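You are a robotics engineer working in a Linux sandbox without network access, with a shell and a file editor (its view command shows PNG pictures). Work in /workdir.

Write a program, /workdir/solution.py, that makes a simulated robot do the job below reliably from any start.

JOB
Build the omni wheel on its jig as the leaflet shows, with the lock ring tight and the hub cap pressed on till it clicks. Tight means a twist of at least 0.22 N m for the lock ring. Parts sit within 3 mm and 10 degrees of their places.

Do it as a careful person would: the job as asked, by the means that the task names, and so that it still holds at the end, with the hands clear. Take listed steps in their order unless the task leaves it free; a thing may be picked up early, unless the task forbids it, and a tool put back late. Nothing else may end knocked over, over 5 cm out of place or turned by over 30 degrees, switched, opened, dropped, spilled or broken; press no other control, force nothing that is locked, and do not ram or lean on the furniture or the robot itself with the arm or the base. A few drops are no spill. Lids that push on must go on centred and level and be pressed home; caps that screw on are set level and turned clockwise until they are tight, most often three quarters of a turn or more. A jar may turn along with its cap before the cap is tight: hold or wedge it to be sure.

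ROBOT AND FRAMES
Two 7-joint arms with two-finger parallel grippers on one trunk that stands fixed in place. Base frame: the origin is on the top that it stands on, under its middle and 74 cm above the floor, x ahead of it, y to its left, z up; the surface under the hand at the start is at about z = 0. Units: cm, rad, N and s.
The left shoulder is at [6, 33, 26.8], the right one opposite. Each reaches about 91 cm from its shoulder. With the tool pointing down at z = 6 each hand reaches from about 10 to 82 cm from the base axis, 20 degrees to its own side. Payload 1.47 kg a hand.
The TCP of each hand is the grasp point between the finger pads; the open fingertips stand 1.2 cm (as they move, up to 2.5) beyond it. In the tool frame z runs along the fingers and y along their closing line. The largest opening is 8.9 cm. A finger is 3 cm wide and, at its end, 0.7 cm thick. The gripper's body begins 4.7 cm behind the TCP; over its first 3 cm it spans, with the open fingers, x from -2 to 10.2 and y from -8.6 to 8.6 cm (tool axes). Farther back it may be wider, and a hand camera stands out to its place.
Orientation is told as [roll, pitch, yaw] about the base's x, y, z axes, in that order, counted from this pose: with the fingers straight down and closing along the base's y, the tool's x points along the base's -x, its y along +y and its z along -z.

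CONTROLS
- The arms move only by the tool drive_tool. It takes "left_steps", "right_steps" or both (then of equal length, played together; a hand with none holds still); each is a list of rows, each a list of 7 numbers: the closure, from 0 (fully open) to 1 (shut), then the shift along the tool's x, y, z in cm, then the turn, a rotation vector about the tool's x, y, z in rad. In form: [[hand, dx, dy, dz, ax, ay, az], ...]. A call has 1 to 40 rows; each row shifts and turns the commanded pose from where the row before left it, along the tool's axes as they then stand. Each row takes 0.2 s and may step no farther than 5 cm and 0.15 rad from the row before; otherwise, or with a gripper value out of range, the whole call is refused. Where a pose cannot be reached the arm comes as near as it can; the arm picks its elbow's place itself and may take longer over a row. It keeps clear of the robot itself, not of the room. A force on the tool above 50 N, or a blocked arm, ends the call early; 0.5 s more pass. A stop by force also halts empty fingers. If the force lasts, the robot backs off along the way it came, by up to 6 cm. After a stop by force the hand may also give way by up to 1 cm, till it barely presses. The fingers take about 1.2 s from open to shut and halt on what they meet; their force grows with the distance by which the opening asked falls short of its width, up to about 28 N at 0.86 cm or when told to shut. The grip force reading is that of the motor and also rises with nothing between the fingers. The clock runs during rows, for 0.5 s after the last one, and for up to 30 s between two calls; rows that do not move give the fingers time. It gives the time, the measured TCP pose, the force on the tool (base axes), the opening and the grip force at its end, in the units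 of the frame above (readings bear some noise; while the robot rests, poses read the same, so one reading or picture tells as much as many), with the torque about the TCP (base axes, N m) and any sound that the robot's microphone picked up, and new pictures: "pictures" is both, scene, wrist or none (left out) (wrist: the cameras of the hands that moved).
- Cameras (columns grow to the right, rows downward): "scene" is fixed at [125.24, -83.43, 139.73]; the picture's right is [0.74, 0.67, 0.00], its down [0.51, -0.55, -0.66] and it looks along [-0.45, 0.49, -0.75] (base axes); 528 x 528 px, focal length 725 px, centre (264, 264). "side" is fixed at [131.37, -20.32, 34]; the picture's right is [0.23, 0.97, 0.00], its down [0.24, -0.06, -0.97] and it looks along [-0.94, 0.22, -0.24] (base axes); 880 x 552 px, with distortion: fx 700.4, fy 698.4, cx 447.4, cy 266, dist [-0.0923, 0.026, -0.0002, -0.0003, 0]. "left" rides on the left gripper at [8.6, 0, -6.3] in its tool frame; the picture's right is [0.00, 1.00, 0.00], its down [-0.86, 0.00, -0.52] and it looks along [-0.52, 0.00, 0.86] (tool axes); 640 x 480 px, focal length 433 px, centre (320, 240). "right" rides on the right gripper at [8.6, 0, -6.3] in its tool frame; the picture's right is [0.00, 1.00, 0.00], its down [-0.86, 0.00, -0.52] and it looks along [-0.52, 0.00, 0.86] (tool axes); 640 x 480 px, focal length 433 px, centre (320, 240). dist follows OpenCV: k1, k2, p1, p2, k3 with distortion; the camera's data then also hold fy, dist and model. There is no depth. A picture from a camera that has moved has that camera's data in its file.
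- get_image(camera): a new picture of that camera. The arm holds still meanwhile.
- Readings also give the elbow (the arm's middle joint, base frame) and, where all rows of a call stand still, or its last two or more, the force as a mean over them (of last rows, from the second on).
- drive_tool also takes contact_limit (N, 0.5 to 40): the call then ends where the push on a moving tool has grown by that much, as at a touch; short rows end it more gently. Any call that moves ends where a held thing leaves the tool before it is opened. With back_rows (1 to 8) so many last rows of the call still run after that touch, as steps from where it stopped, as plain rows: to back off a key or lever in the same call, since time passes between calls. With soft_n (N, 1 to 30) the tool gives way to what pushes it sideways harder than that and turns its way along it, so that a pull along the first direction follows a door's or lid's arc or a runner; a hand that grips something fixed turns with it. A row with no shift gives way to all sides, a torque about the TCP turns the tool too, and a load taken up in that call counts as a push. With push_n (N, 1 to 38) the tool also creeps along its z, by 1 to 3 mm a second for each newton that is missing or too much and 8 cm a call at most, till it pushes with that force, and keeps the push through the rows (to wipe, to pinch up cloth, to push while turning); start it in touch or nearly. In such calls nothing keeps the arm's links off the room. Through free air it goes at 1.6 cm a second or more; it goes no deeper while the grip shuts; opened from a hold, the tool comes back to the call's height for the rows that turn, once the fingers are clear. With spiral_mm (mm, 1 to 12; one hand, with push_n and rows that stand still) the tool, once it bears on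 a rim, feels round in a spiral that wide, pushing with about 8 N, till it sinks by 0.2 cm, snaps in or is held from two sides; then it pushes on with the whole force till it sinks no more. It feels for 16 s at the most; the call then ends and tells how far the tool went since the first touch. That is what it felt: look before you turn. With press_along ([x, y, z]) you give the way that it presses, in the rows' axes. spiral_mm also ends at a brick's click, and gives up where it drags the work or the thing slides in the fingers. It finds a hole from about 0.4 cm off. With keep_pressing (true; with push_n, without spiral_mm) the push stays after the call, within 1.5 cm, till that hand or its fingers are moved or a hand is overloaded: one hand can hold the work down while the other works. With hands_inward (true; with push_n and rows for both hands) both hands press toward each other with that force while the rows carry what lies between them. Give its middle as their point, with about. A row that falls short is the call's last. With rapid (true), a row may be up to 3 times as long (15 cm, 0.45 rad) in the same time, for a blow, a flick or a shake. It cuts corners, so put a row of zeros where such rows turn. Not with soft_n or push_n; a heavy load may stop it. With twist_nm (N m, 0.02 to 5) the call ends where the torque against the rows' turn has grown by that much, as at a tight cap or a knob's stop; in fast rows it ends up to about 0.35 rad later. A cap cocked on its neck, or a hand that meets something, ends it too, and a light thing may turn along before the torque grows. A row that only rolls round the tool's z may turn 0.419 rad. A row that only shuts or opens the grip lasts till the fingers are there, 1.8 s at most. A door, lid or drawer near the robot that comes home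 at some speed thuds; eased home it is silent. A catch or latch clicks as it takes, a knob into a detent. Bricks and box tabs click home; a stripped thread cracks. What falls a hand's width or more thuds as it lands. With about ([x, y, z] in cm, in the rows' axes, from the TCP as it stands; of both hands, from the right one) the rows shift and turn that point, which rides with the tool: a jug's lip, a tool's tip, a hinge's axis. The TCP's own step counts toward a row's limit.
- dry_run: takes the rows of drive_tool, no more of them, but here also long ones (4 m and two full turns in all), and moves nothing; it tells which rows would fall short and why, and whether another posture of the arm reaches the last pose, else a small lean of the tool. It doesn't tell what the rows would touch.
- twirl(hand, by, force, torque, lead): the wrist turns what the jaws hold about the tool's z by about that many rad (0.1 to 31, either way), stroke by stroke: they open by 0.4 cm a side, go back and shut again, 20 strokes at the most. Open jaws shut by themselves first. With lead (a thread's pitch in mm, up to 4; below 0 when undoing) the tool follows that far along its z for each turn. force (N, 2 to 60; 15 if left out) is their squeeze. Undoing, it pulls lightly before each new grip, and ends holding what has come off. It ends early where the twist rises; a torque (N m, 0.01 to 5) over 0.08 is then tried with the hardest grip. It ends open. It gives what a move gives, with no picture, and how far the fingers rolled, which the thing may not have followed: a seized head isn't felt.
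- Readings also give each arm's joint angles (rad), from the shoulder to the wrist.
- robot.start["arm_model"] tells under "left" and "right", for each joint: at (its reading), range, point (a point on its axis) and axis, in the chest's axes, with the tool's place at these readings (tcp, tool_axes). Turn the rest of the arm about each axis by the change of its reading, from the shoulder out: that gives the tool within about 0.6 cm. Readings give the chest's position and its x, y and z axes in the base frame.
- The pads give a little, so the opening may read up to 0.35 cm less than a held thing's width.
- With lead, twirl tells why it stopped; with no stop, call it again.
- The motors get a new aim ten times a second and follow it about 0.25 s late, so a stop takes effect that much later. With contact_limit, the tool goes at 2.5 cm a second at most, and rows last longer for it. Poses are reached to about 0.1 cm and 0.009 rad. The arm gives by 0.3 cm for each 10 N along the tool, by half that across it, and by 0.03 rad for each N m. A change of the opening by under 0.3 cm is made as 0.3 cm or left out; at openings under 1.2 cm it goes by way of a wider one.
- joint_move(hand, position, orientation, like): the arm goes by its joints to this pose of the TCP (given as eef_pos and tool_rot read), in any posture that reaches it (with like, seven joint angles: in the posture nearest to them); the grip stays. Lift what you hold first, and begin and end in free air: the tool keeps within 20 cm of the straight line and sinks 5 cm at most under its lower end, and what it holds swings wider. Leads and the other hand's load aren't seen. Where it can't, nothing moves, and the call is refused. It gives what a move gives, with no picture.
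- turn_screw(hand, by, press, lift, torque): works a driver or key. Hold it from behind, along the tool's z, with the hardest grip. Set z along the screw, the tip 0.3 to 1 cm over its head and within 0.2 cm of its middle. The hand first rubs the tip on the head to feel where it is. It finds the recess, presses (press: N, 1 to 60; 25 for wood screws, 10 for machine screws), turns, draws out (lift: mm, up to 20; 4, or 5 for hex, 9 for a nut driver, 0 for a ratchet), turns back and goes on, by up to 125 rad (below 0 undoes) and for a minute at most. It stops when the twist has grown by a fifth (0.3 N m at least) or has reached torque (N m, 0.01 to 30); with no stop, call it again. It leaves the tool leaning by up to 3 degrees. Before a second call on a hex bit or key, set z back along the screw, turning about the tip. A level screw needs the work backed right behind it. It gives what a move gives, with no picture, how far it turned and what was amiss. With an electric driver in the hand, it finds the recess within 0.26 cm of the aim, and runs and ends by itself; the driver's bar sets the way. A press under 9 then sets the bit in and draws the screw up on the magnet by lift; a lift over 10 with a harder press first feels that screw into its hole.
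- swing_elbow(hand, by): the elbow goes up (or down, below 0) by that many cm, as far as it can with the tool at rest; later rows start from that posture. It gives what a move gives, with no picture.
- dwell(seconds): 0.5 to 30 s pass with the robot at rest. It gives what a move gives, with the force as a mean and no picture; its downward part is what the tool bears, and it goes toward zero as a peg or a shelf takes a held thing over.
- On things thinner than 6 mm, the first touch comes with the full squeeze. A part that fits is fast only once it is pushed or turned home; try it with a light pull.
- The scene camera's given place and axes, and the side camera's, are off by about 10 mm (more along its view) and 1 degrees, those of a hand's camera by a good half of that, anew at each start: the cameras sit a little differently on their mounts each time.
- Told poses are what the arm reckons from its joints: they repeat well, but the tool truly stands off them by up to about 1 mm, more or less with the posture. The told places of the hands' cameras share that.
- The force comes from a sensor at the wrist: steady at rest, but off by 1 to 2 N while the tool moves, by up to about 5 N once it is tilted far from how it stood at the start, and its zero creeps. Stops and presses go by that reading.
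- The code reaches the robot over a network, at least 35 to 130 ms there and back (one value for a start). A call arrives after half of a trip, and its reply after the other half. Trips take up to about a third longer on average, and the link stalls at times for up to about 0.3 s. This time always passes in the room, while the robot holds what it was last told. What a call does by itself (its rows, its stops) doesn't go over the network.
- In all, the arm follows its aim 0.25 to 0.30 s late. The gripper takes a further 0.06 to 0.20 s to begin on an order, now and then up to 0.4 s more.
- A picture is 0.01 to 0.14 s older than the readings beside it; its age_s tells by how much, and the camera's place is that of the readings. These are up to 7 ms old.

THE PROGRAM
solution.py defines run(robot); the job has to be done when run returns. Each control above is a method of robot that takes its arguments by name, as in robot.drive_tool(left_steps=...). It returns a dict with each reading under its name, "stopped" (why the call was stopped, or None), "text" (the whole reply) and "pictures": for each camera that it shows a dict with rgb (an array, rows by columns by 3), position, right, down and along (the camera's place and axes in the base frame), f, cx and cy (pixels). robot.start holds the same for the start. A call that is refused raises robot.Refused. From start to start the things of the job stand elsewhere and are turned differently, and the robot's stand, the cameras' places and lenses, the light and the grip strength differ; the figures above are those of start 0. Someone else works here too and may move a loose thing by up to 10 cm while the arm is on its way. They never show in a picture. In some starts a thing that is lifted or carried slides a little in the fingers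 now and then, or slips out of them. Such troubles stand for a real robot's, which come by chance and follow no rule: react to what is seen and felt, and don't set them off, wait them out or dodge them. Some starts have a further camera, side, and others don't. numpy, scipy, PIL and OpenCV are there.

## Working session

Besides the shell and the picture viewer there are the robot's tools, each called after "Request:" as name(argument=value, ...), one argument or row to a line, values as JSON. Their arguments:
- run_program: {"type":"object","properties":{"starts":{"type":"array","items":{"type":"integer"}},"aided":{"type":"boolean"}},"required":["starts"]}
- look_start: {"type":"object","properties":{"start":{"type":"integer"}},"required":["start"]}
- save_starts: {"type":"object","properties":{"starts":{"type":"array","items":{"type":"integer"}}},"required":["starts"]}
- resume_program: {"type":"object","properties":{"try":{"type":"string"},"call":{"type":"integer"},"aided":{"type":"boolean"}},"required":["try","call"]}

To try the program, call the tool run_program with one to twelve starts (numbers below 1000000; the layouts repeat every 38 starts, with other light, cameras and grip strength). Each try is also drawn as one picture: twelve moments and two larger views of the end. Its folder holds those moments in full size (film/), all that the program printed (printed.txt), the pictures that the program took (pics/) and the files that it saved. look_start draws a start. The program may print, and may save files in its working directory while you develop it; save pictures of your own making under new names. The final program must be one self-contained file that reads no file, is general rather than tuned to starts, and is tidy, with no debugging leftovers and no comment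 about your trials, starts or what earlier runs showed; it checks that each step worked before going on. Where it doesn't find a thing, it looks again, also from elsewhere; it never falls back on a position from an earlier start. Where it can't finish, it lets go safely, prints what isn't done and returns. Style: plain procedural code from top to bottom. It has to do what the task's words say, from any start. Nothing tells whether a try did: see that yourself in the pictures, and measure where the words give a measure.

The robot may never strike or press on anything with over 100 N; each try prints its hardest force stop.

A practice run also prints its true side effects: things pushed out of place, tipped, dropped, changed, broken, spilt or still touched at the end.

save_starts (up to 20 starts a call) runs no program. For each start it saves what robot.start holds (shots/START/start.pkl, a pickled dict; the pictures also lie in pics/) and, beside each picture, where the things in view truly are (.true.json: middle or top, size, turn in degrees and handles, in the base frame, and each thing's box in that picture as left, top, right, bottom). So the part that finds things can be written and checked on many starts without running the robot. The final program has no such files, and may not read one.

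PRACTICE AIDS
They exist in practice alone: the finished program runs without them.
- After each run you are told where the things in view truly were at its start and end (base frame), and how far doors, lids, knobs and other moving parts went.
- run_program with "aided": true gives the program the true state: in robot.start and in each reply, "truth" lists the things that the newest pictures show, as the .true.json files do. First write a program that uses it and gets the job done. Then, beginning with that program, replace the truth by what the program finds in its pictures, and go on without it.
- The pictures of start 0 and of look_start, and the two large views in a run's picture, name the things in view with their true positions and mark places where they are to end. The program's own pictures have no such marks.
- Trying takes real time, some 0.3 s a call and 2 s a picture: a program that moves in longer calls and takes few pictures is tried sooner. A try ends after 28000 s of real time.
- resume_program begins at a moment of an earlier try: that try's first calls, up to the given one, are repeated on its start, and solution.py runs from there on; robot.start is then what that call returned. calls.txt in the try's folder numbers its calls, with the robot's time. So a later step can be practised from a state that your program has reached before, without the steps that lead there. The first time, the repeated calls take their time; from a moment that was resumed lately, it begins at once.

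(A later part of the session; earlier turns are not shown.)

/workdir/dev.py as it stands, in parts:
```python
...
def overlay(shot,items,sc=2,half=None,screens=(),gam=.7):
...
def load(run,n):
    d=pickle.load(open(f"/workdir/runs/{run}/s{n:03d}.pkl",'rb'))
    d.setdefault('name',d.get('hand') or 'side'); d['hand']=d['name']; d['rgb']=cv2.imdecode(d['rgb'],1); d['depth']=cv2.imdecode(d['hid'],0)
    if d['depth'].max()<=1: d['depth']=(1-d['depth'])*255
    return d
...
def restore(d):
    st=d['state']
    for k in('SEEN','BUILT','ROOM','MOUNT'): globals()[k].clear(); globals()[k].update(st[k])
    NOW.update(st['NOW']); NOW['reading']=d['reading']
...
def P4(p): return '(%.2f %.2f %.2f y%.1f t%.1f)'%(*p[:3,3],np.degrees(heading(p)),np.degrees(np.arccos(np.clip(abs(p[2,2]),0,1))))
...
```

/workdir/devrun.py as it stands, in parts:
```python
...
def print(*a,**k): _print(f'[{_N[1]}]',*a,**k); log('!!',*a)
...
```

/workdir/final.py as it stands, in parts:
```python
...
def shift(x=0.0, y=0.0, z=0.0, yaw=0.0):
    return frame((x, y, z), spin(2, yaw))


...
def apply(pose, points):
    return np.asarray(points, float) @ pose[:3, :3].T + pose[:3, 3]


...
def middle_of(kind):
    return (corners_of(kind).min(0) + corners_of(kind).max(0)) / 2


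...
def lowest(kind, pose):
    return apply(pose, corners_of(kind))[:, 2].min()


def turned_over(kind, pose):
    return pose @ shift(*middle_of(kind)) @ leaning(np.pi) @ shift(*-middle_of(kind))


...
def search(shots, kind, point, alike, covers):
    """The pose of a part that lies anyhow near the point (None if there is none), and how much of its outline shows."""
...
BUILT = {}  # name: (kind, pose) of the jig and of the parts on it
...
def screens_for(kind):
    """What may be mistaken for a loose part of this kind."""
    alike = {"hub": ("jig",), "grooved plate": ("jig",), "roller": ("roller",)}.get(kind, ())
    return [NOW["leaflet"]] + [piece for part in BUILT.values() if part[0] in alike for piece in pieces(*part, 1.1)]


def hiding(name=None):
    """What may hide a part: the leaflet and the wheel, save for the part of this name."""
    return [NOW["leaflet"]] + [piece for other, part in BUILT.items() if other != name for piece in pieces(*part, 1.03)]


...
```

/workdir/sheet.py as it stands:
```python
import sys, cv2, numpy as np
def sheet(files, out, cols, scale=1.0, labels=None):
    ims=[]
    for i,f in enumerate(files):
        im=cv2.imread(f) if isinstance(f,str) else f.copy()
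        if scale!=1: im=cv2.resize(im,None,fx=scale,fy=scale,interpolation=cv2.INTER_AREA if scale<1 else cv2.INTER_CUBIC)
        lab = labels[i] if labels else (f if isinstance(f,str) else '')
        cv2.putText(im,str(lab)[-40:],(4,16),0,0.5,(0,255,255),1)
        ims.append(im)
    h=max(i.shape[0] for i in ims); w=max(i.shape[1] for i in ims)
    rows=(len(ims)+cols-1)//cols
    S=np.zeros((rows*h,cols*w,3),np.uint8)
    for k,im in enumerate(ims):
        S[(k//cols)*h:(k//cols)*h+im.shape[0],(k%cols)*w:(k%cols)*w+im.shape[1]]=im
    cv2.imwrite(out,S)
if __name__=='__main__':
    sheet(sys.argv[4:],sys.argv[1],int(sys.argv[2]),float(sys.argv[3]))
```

```bash
cd /workdir && for s in 133 148 136 134 142; do echo "=== $s"; grep -E '!!|\] examine|\] polish' runs/037_start$s/log.txt | cut -c1-170 | sed -n '1,400p' | awk 'NR<=400' | tail -n 400 | grep -n -E 'INJECTED|examine|reaches|polish' | tail -n 200 | head -n 26; done
```

```text
=== 133
1:[72 t=152 r=266] !! hub: INJECTED r=4.0 fast=False
2:[105 t=233 r=500] polish hub [18, 19, 20] 0.44 mid [ 16.91 -32.59   2.86] tilt 118 truth [([16.7, -33.0, 1.6], 108)]
3:[105 t=233 r=523] polish hub [18, 19, 20] 0.58 mid [ 16.74 -33.05   1.33] tilt 109 truth [([16.7, -33.0, 1.6], 108)]
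4:[118 t=269 r=601] polish hub [21, 22, 23] 0.34 mid [ 17.16 -34.38   2.69] tilt 130 truth [([16.7, -33.0, 1.6], 108)]
5:[118 t=269 r=626] polish hub [21, 22, 23] 0.52 mid [ 16.77 -33.12   1.46] tilt 109 truth [([16.7, -33.0, 1.6], 108)]
6:[136 t=310 r=694] polish hub [24, 25, 26] 0.41 mid [ 14.81 -32.99   1.63] tilt 104 truth [([16.7, -33.0, 1.6], 108)]
7:[136 t=310 r=703] polish hub [24, 25, 26] 0.37 mid [ 14.01 -32.28   2.47] tilt 146 truth [([16.7, -33.0, 1.6], 108)]
8:[148 t=345 r=763] polish hub [27, 28] 0.32 mid [ 16.07 -31.72   2.96] tilt 149 truth [([16.7, -33.0, 1.6], 108)]
9:[148 t=345 r=767] polish hub [27, 28] 0.38 mid [ 16.61 -32.66   2.7 ] tilt 117 truth [([16.7, -33.0, 1.6], 108)]
10:[160 t=373 r=815] polish hub [29, 30, 31] 0.44 mid [ 18.04 -32.74   2.84] tilt 135 truth [([16.7, -33.0, 1.6], 108)]
11:[160 t=373 r=824] polish hub [29, 30, 31] 0.38 mid [ 17.95 -31.37   1.92] tilt 127 truth [([16.7, -33.0, 1.6], 108)]
12:[176 t=414 r=896] polish hub [32, 33, 34] 0.39 mid [ 17.67 -32.87   2.42] tilt 121 truth [([16.7, -33.0, 1.6], 108)]
14:[176 t=414 r=907] !! hub: no hand reaches it
15:[188 t=446 r=961] polish hub [35, 36, 37] 0.31 mid [ 18.43 -30.98   4.51] tilt 140 truth [([16.7, -33.0, 1.6], 108)]
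16:[188 t=446 r=967] polish hub [35, 36, 37] 0.39 mid [ 14.97 -34.05   1.42] tilt 119 truth [([16.7, -33.0, 1.6], 108)]
17:[196 t=472 r=1013] polish hub [38, 39] 0.35 mid [ 14.72 -33.14   2.38] tilt 106 truth [([16.7, -33.0, 1.6], 108)]
18:[196 t=472 r=1017] polish hub [38, 39] 0.37 mid [ 16.74 -32.24   2.5 ] tilt 137 truth [([16.7, -33.0, 1.6], 108)]
19:[209 t=502 r=1070] polish hub [40, 41, 42] 0.38 mid [ 14.77 -34.4    1.83] tilt 90 truth [([16.7, -33.0, 1.6], 108)]
20:[219 t=529 r=1113] polish hub [43, 44] 0.37 mid [ 16.9  -32.82   2.52] tilt 6 truth [([16.7, -33.0, 1.6], 108)]
21:[231 t=553 r=1164] polish hub [45, 46, 47] 0.45 mid [ 18.52 -33.75   1.9 ] tilt 103 truth [([16.7, -33.0, 1.6], 108)]
22:[244 t=580 r=1221] polish hub [48, 49, 50] 0.33 mid [ 18.7  -33.4    5.65] tilt 78 truth [([16.7, -33.0, 1.6], 108)]
23:[244 t=580 r=1226] polish hub [48, 49, 50] 0.53 mid [ 16.61 -32.83   1.91] tilt 108 truth [([16.7, -33.0, 1.6], 108)]
25:[268 t=632 r=1326] !! hub: no hand reaches it
26:[286 t=665 r=1392] !! hub: no hand reaches it
27:[317 t=718 r=1498] !! hub: no hand reaches it
28:[323 t=729 r=1526] !! hub: no hand reaches it
=== 148
1:[56 t=117 r=246] !! hub: INJECTED r=5.3 fast=False
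2:[76 t=143 r=312] polish hub [17, 18, 19] 0.38 mid [53.36 -8.85  1.8 ] tilt 130 truth [([53.3, -7.7, 1.6], 107)]
3:[76 t=143 r=336] polish hub [17, 18, 19] 0.72 mid [53.38 -7.56  1.64] tilt 107 truth [([53.3, -7.7, 1.6], 107)]
4:[86 t=172 r=412] polish hub [20, 21, 22] 0.79 mid [53.34 -7.62  1.5 ] tilt 107 truth [([53.3, -7.7, 1.6], 107)]
5:[86 t=172 r=429] polish hub [20, 21, 22] 0.79 mid [53.34 -7.62  1.5 ] tilt 107 truth [([53.3, -7.7, 1.6], 107)]
6:[86 t=172 r=429] examine hub mid [53.34 -7.62  1.62] tilt 107 truth [([53.3, -7.7, 1.6], 107)]
7:[86 t=172 r=435] !! hub: no hand reaches it
8:[95 t=202 r=516] polish hub [23, 24, 25] 0.70 mid [53.35 -7.57  1.58] tilt 108 truth [([53.3, -7.7, 1.6], 107)]
9:[95 t=202 r=526] polish hub [23, 24, 25] 0.40 mid [53.45 -8.5   1.28] tilt 113 truth [([53.3, -7.7, 1.6], 107)]
10:[105 t=230 r=605] polish hub [26, 27, 28] 0.78 mid [53.33 -7.6   1.51] tilt 108 truth [([53.3, -7.7, 1.6], 107)]
11:[105 t=230 r=627] polish hub [26, 27, 28] 0.78 mid [53.33 -7.6   1.51] tilt 108 truth [([53.3, -7.7, 1.6], 107)]
12:[105 t=230 r=627] examine hub mid [53.33 -7.6   1.61] tilt 108 truth [([53.3, -7.7, 1.6], 107)]
13:[105 t=230 r=632] !! hub: no hand reaches it
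14:[114 t=258 r=694] polish hub [29, 30, 31] 0.72 mid [53.36 -7.58  1.59] tilt 108 truth [([53.3, -7.7, 1.6], 107)]
15:[114 t=258 r=706] polish hub [29, 30, 31] 0.73 mid [53.37 -7.58  1.59] tilt 108 truth [([53.3, -7.7, 1.6], 107)]
16:[124 t=288 r=751] polish hub [32, 33, 34] 0.36 mid [54.03 -7.02  2.73] tilt 114 truth [([53.3, -7.7, 1.6], 107)]
17:[124 t=288 r=755] polish hub [32, 33, 34] 0.77 mid [53.35 -7.61  1.53] tilt 107 truth [([53.3, -7.7, 1.6], 107)]
18:[124 t=288 r=755] examine hub mid [53.35 -7.61  1.61] tilt 107 truth [([53.3, -7.7, 1.6], 107)]
19:[124 t=288 r=757] !! hub: no hand reaches it
20:[133 t=313 r=802] polish hub [35, 36, 37] 0.75 mid [53.36 -7.56  1.58] tilt 107 truth [([53.3, -7.7, 1.6], 107)]
21:[133 t=313 r=809] polish hub [35, 36, 37] 0.74 mid [53.36 -7.55  1.58] tilt 107 truth [([53.3, -7.7, 1.6], 107)]
22:[143 t=340 r=848] polish hub [38, 39, 40] 0.80 mid [53.33 -7.6   1.53] tilt 107 truth [([53.3, -7.7, 1.6], 107)]
23:[143 t=340 r=856] polish hub [38, 39, 40] 0.35 mid [54.42 -7.16  2.06] tilt 113 truth [([53.3, -7.7, 1.6], 107)]
24:[143 t=340 r=856] examine hub mid [53.33 -7.6   1.62] tilt 107 truth [([53.3, -7.7, 1.6], 107)]
25:[143 t=340 r=860] !! hub: no hand reaches it
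26:[152 t=366 r=910] polish hub [41, 42, 43] 0.76 mid [53.37 -7.55  1.59] tilt 107 truth [([53.3, -7.7, 1.6], 107)]
=== 136
1:[66 t=140 r=262] !! hub: INJECTED r=14.7 fast=False
2:[90 t=170 r=330] polish hub [17, 18, 19] 0.40 mid [ 31.15 -24.17   2.71] tilt 111 truth [([30.8, -23.2, 2.4], 86)]
3:[90 t=170 r=350] polish hub [17, 18, 19] 0.81 mid [ 30.91 -23.14   2.44] tilt 86 truth [([30.8, -23.2, 2.4], 86)]
4:[102 t=201 r=433] polish hub [20, 21, 22] 0.29 mid [ 31.19 -24.47   2.53] tilt 71 truth [([30.8, -23.2, 2.4], 86)]
5:[102 t=201 r=452] polish hub [20, 21, 22] 0.87 mid [ 30.88 -23.15   2.37] tilt 86 truth [([30.8, -23.2, 2.4], 86)]
6:[102 t=201 r=452] examine hub mid [ 30.88 -23.15   2.4 ] tilt 86 truth [([30.8, -23.2, 2.4], 86)]
7:[129 t=273 r=557] polish hub [23, 24, 25] 0.81 mid [ 20.65 -15.66   2.8 ] tilt 1 truth [([20.6, -15.7, 2.8], 0)]
8:[129 t=273 r=566] polish hub [23, 24, 25] 0.82 mid [ 20.65 -15.66   2.8 ] tilt 0 truth [([20.6, -15.7, 2.8], 0)]
9:[141 t=303 r=651] polish hub [26, 27, 28] 0.81 mid [ 20.61 -15.65   2.75] tilt 0 truth [([20.6, -15.7, 2.8], 0)]
10:[141 t=303 r=666] polish hub [26, 27, 28] 0.81 mid [ 20.61 -15.65   2.75] tilt 0 truth [([20.6, -15.7, 2.8], 0)]
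11:[141 t=303 r=666] examine hub mid [ 20.61 -15.65   2.8 ] tilt 0 truth [([20.6, -15.7, 2.8], 0)]
12:[194 t=401 r=808] !! grooved plate: INJECTED r=17.6 fast=False
13:[214 t=427 r=850] polish grooved plate [43, 44, 45] 0.90 mid [24.72  3.95  0.49] tilt 0 truth [([24.6, 3.9, 0.5], 0)]
14:[223 t=443 r=879] polish grooved plate [46, 47, 48] 0.91 mid [24.67  3.96  0.37] tilt 0 truth [([24.6, 3.9, 0.5], 0)]
15:[223 t=443 r=879] examine grooved plate mid [24.67  3.96  0.47] tilt 0 truth [([24.6, 3.9, 0.5], 0)]
16:[502 t=828 r=1484] !! cover plate: INJECTED r=36.0 fast=False
17:[530 t=872 r=1555] polish cover plate [114, 115, 116] 0.98 mid [28.74 20.93  0.6 ] tilt 0 truth [([28.6, 20.9, 0.7], 0)]
18:[542 t=892 r=1586] polish cover plate [117, 118, 119] 0.94 mid [28.69 20.92  0.63] tilt 0 truth [([28.6, 20.9, 0.7], 0)]
19:[542 t=892 r=1586] examine cover plate mid [28.69 20.92  0.71] tilt 0 truth [([28.6, 20.9, 0.7], 0)]
20:[688 t=1166 r=2058] !! hub cap: INJECTED r=2.9 fast=False
21:[708 t=1191 r=2087] polish hub cap [145, 146, 147] 1.00 mid [ 33.26 -20.36   1.01] tilt 135 truth [([33.4, -20.6, 1.8], 180)]
22:[708 t=1191 r=2090] polish hub cap [145, 146, 147] 1.00 mid [ 33.48 -20.82   1.95] tilt 135 truth [([33.4, -20.6, 1.8], 180)]
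23:[717 t=1210 r=2106] polish hub cap [148, 149, 150] 1.00 mid [ 33.59 -20.88   1.92] tilt 166 truth [([33.4, -20.6, 1.8], 180)]
24:[717 t=1210 r=2107] polish hub cap [148, 149, 150] 1.00 mid [ 33.54 -20.81   2.27] tilt 8 truth [([33.4, -20.6, 1.8], 180)]
25:[717 t=1210 r=2107] examine hub cap mid [ 33.61 -20.91   2.49] tilt 9 truth [([33.4, -20.6, 1.8], 180)]
27:[734 t=1254 r=2169] polish hub cap [151, 152, 153] 1.00 mid [ 33.48 -20.67   2.02] tilt 7 truth [([33.4, -20.6, 1.8], 180)]
=== 134
1:[67 t=131 r=236] !! hub: INJECTED r=12.4 fast=True
2:[87 t=160 r=288] polish hub [17, 18, 19] 0.76 mid [33.32  8.84  2.77] tilt 0 truth [([33.3, 8.9, 2.8], 0)]
3:[87 t=160 r=292] polish hub [17, 18, 19] 0.76 mid [33.32  8.85  2.75] tilt 1 truth [([33.3, 8.9, 2.8], 0)]
4:[96 t=186 r=359] polish hub [20, 21, 22] 0.74 mid [33.33  8.85  2.79] tilt 0 truth [([33.3, 8.9, 2.8], 0)]
5:[96 t=186 r=387] polish hub [20, 21, 22] 0.75 mid [33.33  8.85  2.79] tilt 0 truth [([33.3, 8.9, 2.8], 0)]
6:[96 t=186 r=387] examine hub mid [33.33  8.85  2.82] tilt 0 truth [([33.3, 8.9, 2.8], 0)]
8:[173 t=324 r=617] !! grooved plate: INJECTED r=30.6 fast=True
9:[202 t=367 r=718] polish grooved plate [38, 39, 40] 0.72 mid [ 5.23 14.98  0.77] tilt 3 truth [([5.2, 14.9, 0.8], 3)]
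10:[214 t=391 r=761] polish grooved plate [41, 42, 43] 0.71 mid [ 5.21 14.98  0.71] tilt 3 truth [([5.2, 14.9, 0.8], 3)]
11:[214 t=391 r=761] examine grooved plate mid [ 5.21 14.98  0.79] tilt 3 truth [([5.2, 14.9, 0.8], 3)]
13:[248 t=468 r=896] polish grooved plate [48, 49, 50] 0.77 mid [ 5.25 14.97  0.76] tilt 3 truth [([5.2, 14.9, 0.8], 3)]
14:[259 t=518 r=1048] polish grooved plate [51, 52, 53] 0.69 mid [ 5.21 14.98  0.71] tilt 3 truth [([5.2, 14.9, 0.8], 3)]
15:[259 t=518 r=1048] examine grooved plate mid [ 5.21 14.98  0.78] tilt 3 truth [([5.2, 14.9, 0.8], 3)]
=== 142
2:[96 t=209 r=496] polish hub [14, 15, 16] 0.34 mid [-1.53 17.25  3.01] tilt 13 truth [([-3.2, 18.1, 1.6], 108)]
3:[96 t=209 r=511] polish hub [14, 15, 16] 0.33 mid [-2.17 17.53  2.07] tilt 115 truth [([-3.2, 18.1, 1.6], 108)]
4:[120 t=302 r=795] polish hub [17, 18, 19] 0.75 mid [-3.25 18.12  1.61] tilt 108 truth [([-3.2, 18.1, 1.6], 108)]
5:[120 t=302 r=806] polish hub [17, 18, 19] 0.75 mid [-3.25 18.12  1.62] tilt 108 truth [([-3.2, 18.1, 1.6], 108)]
6:[120 t=302 r=806] examine hub mid [-3.25 18.12  1.61] tilt 108 truth [([-3.2, 18.1, 1.6], 108)]
8:[153 t=417 r=1034] polish hub [20, 21, 22] 0.78 mid [-1.5  16.82  1.61] tilt 107 truth [([-1.5, 16.8, 1.6], 108)]
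9:[153 t=417 r=1041] polish hub [20, 21, 22] 0.78 mid [-1.5  16.82  1.61] tilt 107 truth [([-1.5, 16.8, 1.6], 108)]
10:[166 t=446 r=1088] polish hub [23, 24, 25] 0.79 mid [-1.47 16.82  1.56] tilt 107 truth [([-1.5, 16.8, 1.6], 108)]
11:[166 t=446 r=1093] polish hub [23, 24, 25] 0.78 mid [-1.47 16.82  1.57] tilt 107 truth [([-1.5, 16.8, 1.6], 108)]
12:[166 t=446 r=1093] examine hub mid [-1.47 16.82  1.61] tilt 107 truth [([-1.5, 16.8, 1.6], 108)]
13:[191 t=507 r=1192] polish hub [26, 27, 28] 0.68 mid [20.4  -4.07  2.7 ] tilt 1 truth [([20.4, -4.2, 2.8], 0)]
14:[191 t=507 r=1197] polish hub [26, 27, 28] 0.69 mid [20.4  -4.07  2.71] tilt 1 truth [([20.4, -4.2, 2.8], 0)]
15:[200 t=535 r=1240] polish hub [29, 30, 31] 0.74 mid [20.36 -4.11  2.73] tilt 0 truth [([20.4, -4.2, 2.8], 0)]
16:[200 t=535 r=1246] polish hub [29, 30, 31] 0.74 mid [20.36 -4.11  2.73] tilt 0 truth [([20.4, -4.2, 2.8], 0)]
17:[200 t=535 r=1246] examine hub mid [20.36 -4.11  2.8 ] tilt 0 truth [([20.4, -4.2, 2.8], 0)]
18:[217 t=576 r=1297] !! hub: INJECTED r=6.8 fast=False
19:[237 t=603 r=1342] polish hub [38, 39, 40] 0.78 mid [11.1  -4.02  2.75] tilt 1 truth [([11.1, -4.0, 2.8], 0)]
20:[237 t=603 r=1346] polish hub [38, 39, 40] 0.79 mid [11.09 -4.02  2.73] tilt 1 truth [([11.1, -4.0, 2.8], 0)]
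21:[248 t=630 r=1382] polish hub [41, 42, 43] 0.77 mid [11.1  -3.98  2.78] tilt 0 truth [([11.1, -4.0, 2.8], 0)]
22:[248 t=630 r=1390] polish hub [41, 42, 43] 0.76 mid [11.1  -3.98  2.78] tilt 0 truth [([11.1, -4.0, 2.8], 0)]
23:[248 t=630 r=1390] examine hub mid [11.1  -3.98  2.82] tilt 0 truth [([11.1, -4.0, 2.8], 0)]
25:[333 t=826 r=1719] polish grooved plate [55, 56, 57] 0.88 mid [-11.83  27.2    0.45] tilt 0 truth [([-11.8, 27.1, 0.5], 0)]
26:[349 t=931 r=2177] polish grooved plate [58, 59, 60] 0.85 mid [-11.82  27.17   0.37] tilt 0 truth [([-11.8, 27.1, 0.5], 0)]
27:[349 t=931 r=2177] examine grooved plate mid [-11.82  27.17   0.46] tilt 0 truth [([-11.8, 27.1, 0.5], 0)]
29:[412 t=1059 r=2288] polish grooved plate [67, 68, 69] 0.87 mid [-11.86  27.28   0.42] tilt 0 truth [([-11.9, 27.2, 0.5], 0)]
30:[426 t=1197 r=2958] polish grooved plate [70, 71, 72] 0.85 mid [-11.88  27.25   0.38] tilt 0 truth [([-11.9, 27.2, 0.5], 0)]
```

```bash
cd /workdir && cp -r src src_038 && cat > t24.py <<'EOF'
from dev import *
import time,sys
def truth_hub(d):
    t=[t for t in d['reading']['truth'] if t['name']=='wheel hub'][0]; return t
for run,shots in (('037_start148',(20,21,22)),('037_start133',(18,19,20))):
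    ds=[load(run,n) for n in shots]; restore(ds[-1]); t=truth_hub(ds[-1]); print({k:t[k] for k in t if k!='box'})
    alike=screens_for('hub'); alike.pop()
    pose,share=search(ds,'hub',np.r_[t['centre'][:2],2.0],alike,hiding()[1:])
    pose=shift(z=max(0,-lowest('hub',pose)))@pose
    print(run,share,apply(pose,middle_of('hub')),pose[:3,2]); np.save(f'hub_{run}.npy',pose)
    im=np.hstack([overlay(d,[('hub',pose)],2,120) for d in ds]); cv2.imwrite(f'pics/{run}.png',im)
cv2.imwrite('pics/o.png',np.vstack([cv2.imread(f'pics/{r}.png') for r in('037_start148','037_start133')]))
EOF
python3 t24.py
```

```text
{'name': 'wheel hub', 'centre': [53.3, -7.7, 1.6], 'size': [4.3, 4.3, 5.6], 'yaw': 21.0, 'tilt': 107, 'foot_top_z': [-2.1, 5.3]}
037_start148 0.7853309481216458 [53.341 -7.618  1.617] [-0.158  0.941 -0.298]
{'name': 'wheel hub', 'centre': [16.7, -33.0, 1.6], 'size': [4.3, 4.3, 5.6], 'yaw': -14.0, 'tilt': 108, 'foot_top_z': [-1.5, 4.8]}
037_start133 0.5814606741573034 [ 16.749 -33.039   1.627] [ 0.302  0.9   -0.315]
```

View /workdir/pics/o.png

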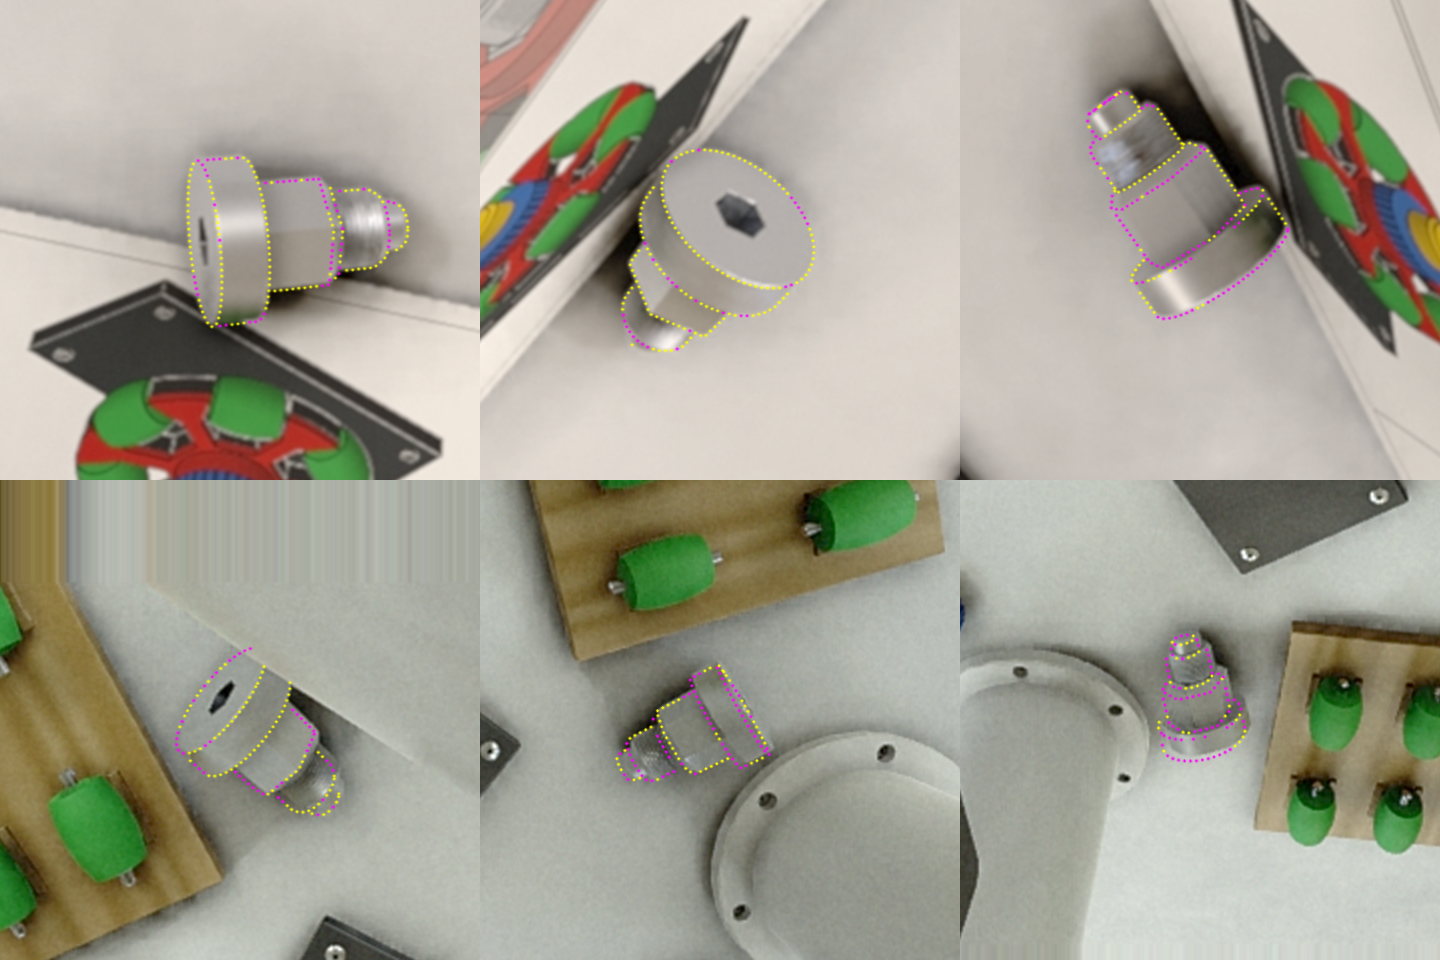

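```bash
cd /workdir && cat > t25.py <<'EOF'
import glob,re,numpy as np,collections
R=collections.defaultdict(list)
for f in glob.glob('runs/03[0-7]_*/log.txt')+glob.glob('runs/02[7-9]_*/log.txt'):
    last={}
    for l in open(f):
        m=re.search(r'polish (\D+) (\[[\d, ]+\]) ([\d.]+) mid \[(.*?)\] tilt (\d+) truth \[\(\[(.*?)\], (\d+)\)',l)
        if m:
            k,sh,s,mid,t,c,tt=m.groups(); e=np.linalg.norm(np.array(mid.split(),float)-np.array(c.split(','),float))
            key=(k,sh); v=(float(s),e,abs(int(t)-int(tt)),f.split('/')[1],sh)
            last[key]=max(last.get(key,v),v)
    for (k,sh),v in last.items(): R[k].append(v)
for k,v in R.items():
    good=sorted(x[0] for x in v if x[1]<0.6); bad=sorted([x for x in v if x[1]>=0.6],reverse=True)
    print(k,len(good),'good lowest',good[:12],'\n   bad highest',[(b[0],round(b[1],1),b[3][:3]+b[3][9:]) for b in bad[:10]])
EOF
python3 t25.py
```

```text
grooved plate 22 good lowest [0.58, 0.58, 0.69, 0.69, 0.7, 0.7, 0.71, 0.72, 0.77, 0.79, 0.82, 0.84] 
   bad highest []
cover plate 18 good lowest [0.78, 0.86, 0.91, 0.92, 0.93, 0.93, 0.93, 0.94, 0.94, 0.95, 0.96, 0.97] 
   bad highest []
hub 58 good lowest [0.52, 0.53, 0.58, 0.69, 0.7, 0.71, 0.72, 0.72, 0.73, 0.74, 0.75, 0.75] 
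   bad highest [(0.62, np.float64(21.2), '037148'), (0.45, np.float64(2.0), '037133'), (0.44, np.float64(1.8), '037133'), (0.43, np.float64(5.9), '037148'), (0.41, np.float64(1.9), '037133'), (0.39, np.float64(2.0), '037133'), (0.39, np.float64(1.3), '037133'), (0.38, np.float64(2.4), '037133'), (0.38, np.float64(1.2), '037133'), (0.37, np.float64(1.2), '037133')]
hub cap 66 good lowest [0.74, 0.8, 0.8, 0.86, 0.89, 0.91, 0.92, 0.93, 0.93, 0.94, 0.94, 0.94] 
   bad highest [(1.0, np.float64(1.1), '037136'), (1.0, np.float64(0.9), '037136'), (1.0, np.float64(0.8), '037136'), (1.0, np.float64(0.7), '037136'), (1.0, np.float64(0.7), '037136'), (1.0, np.float64(0.7), '037136')]
lock ring 12 good lowest [0.91, 0.93, 0.96, 0.96, 0.98, 0.99, 1.0, 1.0, 1.0, 1.0, 1.0, 1.0] 
   bad highest []
roller 30 good lowest [0.74, 0.76, 0.79, 0.8, 0.81, 0.82, 0.9, 0.93, 0.94, 0.95, 0.95, 0.95] 
   bad highest []
```

```bash
cd /workdir && grep -n -E 'plan_grip hub cap|!! hub cap|examine hub cap|drive_tool' runs/037_start136/log.txt | awk -F'[][ ]' '$2>=688' | head -30 | cut -c1-220; cat > t26.py <<'EOF'
from dev import *
ds=[load('037_start136',n) for n in (145,146,147,148,149,150)]; restore(ds[-1])
p=turned_over('hub cap',shift(33.4,-20.6,1.05))
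ims=[overlay(d,[('hub cap',p)],2,110,hiding()) for d in ds]
cv2.imwrite('pics/o.png',np.vstack([np.hstack(ims[:3]),np.hstack(ims[3:])])); print(P4(BUILT['jig'][1]))
EOF
python3 t26.py
```

```text
444:[688 t=1166 r=2058] !! hub cap: INJECTED r=2.9 fast=False
455:[717 t=1210 r=2107]   fit examine hub cap [148, 149, 150] (33.67 -21.02 1.75 y174.4 t9.4) 0.70   err 0.27 -0.42 0.75 tilt 180 
456:[717 t=1210 r=2107] examine hub cap mid [ 33.61 -20.91   2.49] tilt 9 truth [([33.4, -20.6, 1.8], 180)]
457:[717 t=1210 r=2130] plan_grip hub cap (33.67 -21.02 1.75 y174.4 t9.4) right lean -0.08 direct True q [ 0.41 -0.16 -0.    2.85 -0.    0.45  2.51]
458:[721 t=1237 r=2143]     drive_tool {'contact_limit': 4} (33.70 -20.88 7.85 y-120.0 t0.3) F [0.5, 0.0, 1.5] T [0.04, 0.12, -0.01] stopped in row 7 (right hand): touch
459:[722 t=1239 r=2146] !! hub cap: the grip is not right
468:[743 t=1274 r=2192] examine hub cap mid [ 33.55 -20.87   2.42] tilt 115 truth [([33.4, -20.6, 1.8], 180)]
469:[743 t=1274 r=2194] plan_grip hub cap (33.83 -21.49 2.73 y-146.8 t65.3) right lean 1.75 direct True q [ 0.29 -0.12  0.25  2.81 -0.45  0.52 -1.06]
470:[747 t=1292 r=2204]     drive_tool {'contact_limit': 4} (33.36 -20.27 8.19 y114.6 t14.3) F [0.3, 0.3, 0.7] T [0.03, 0.1, -0.03] stopped in row 5 (right hand): touch
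471:[748 t=1294 r=2207] !! hub cap: the grip is not right
480:[769 t=1329 r=2254] examine hub cap mid [ 33.54 -20.68   2.04] tilt 6 truth [([33.4, -20.6, 1.8], 180)]
481:[769 t=1329 r=2267] plan_grip hub cap (33.49 -20.73 1.29 y51.9 t5.8) right lean 0.07 direct True q [ 0.42 -0.14  0.    2.85  0.    0.43 -1.15]
482:[773 t=1355 r=2280]     drive_tool {'contact_limit': 4} (33.60 -20.66 7.84 y90.0 t0.3) F [0.1, 0.1, 1.6] T [0.0, 0.14, 0.0] stopped in row 6 (right hand): touch
483:[774 t=1357 r=2284] !! hub cap: the grip is not right
492:[795 t=1390 r=2327]   fit examine hub cap [166, 167, 168] (33.52 -20.71 2.40 y-18.1 t2.7) 1.00   err 0.12 -0.11 1.40 tilt 180 
493:[795 t=1390 r=2327] examine hub cap mid [ 33.49 -20.69   1.65] tilt 177 truth [([33.4, -20.6, 1.8], 180)]
494:[795 t=1390 r=2345] plan_grip hub cap (33.52 -20.71 2.40 y-18.1 t2.7) left lean 2.63 direct True q [ 1.28  0.97 -0.06  1.13 -0.33  1.39 -0.74]
495:[802 t=1419 r=2364]     drive_tool {'contact_limit': 4} (33.39 -20.92 8.12 y-119.9 t28.6) F [-0.4, 0.8, 1.4] T [-0.08, 0.02, -0.04] stopped in row 4 (left hand): touch
496:[803 t=1421 r=2367] !! hub cap: the grip is not right
505:[824 t=1456 r=2418]   fit examine hub cap [172, 173, 174] (33.56 -20.63 1.30 y13.6 t5.1) 0.90   err 0.16 -0.03 0.30 tilt 180 
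506:[824 t=1456 r=2418] examine hub cap mid [ 33.5  -20.65   2.05] tilt 5 truth [([33.4, -20.6, 1.8], 180)]
507:[824 t=1456 r=2438] plan_grip hub cap (33.56 -20.63 1.30 y13.6 t5.1) left lean -0.07 direct True q [ 1.1   0.67 -0.    1.65  0.    0.82  2.14]
508:[828 t=1483 r=2449]     drive_tool {'contact_limit': 4} (33.52 -20.76 7.73 y59.7 t0.2) F [0.4, 0.8, 1.9] T [-0.09, 0.11, -0.01] stopped in row 6 (left hand): touch
509:[829 t=1485 r=2452] !! hub cap: the grip is not right
518:[850 t=1517 r=2488]   fit examine hub cap [178, 179, 180] (33.65 -20.26 1.56 y154.1 t54.5) 0.91   err 0.25 0.34 0.56 tilt 180 
519:[850 t=1517 r=2488] examine hub cap mid [ 33.45 -20.84   1.99] tilt 55 truth [([33.4, -20.6, 1.8], 180)]
520:[850 t=1517 r=2491] plan_grip hub cap (33.65 -20.26 1.56 y154.1 t54.5) left lean -0.95 direct True q [ 1.1   0.68  0.    1.65 -0.    0.81  2.34]
521:[854 t=1531 r=2498]     drive_tool {'contact_limit': 4} (33.59 -20.76 7.73 y71.0 t0.3) F [0.6, 0.7, 1.9] T [-0.09, 0.12, -0.01] stopped in row 5 (left hand): touch
522:[855 t=1533 r=2501] !! hub cap: the grip is not right
531:[876 t=1565 r=2538]   fit examine hub cap [184, 185, 186] (33.56 -20.67 1.32 y-71.7 t6.6) 0.95   err 0.16 -0.07 0.32 tilt 180 
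(31.56 -14.99 0.00 y90.0 t0.0)
```

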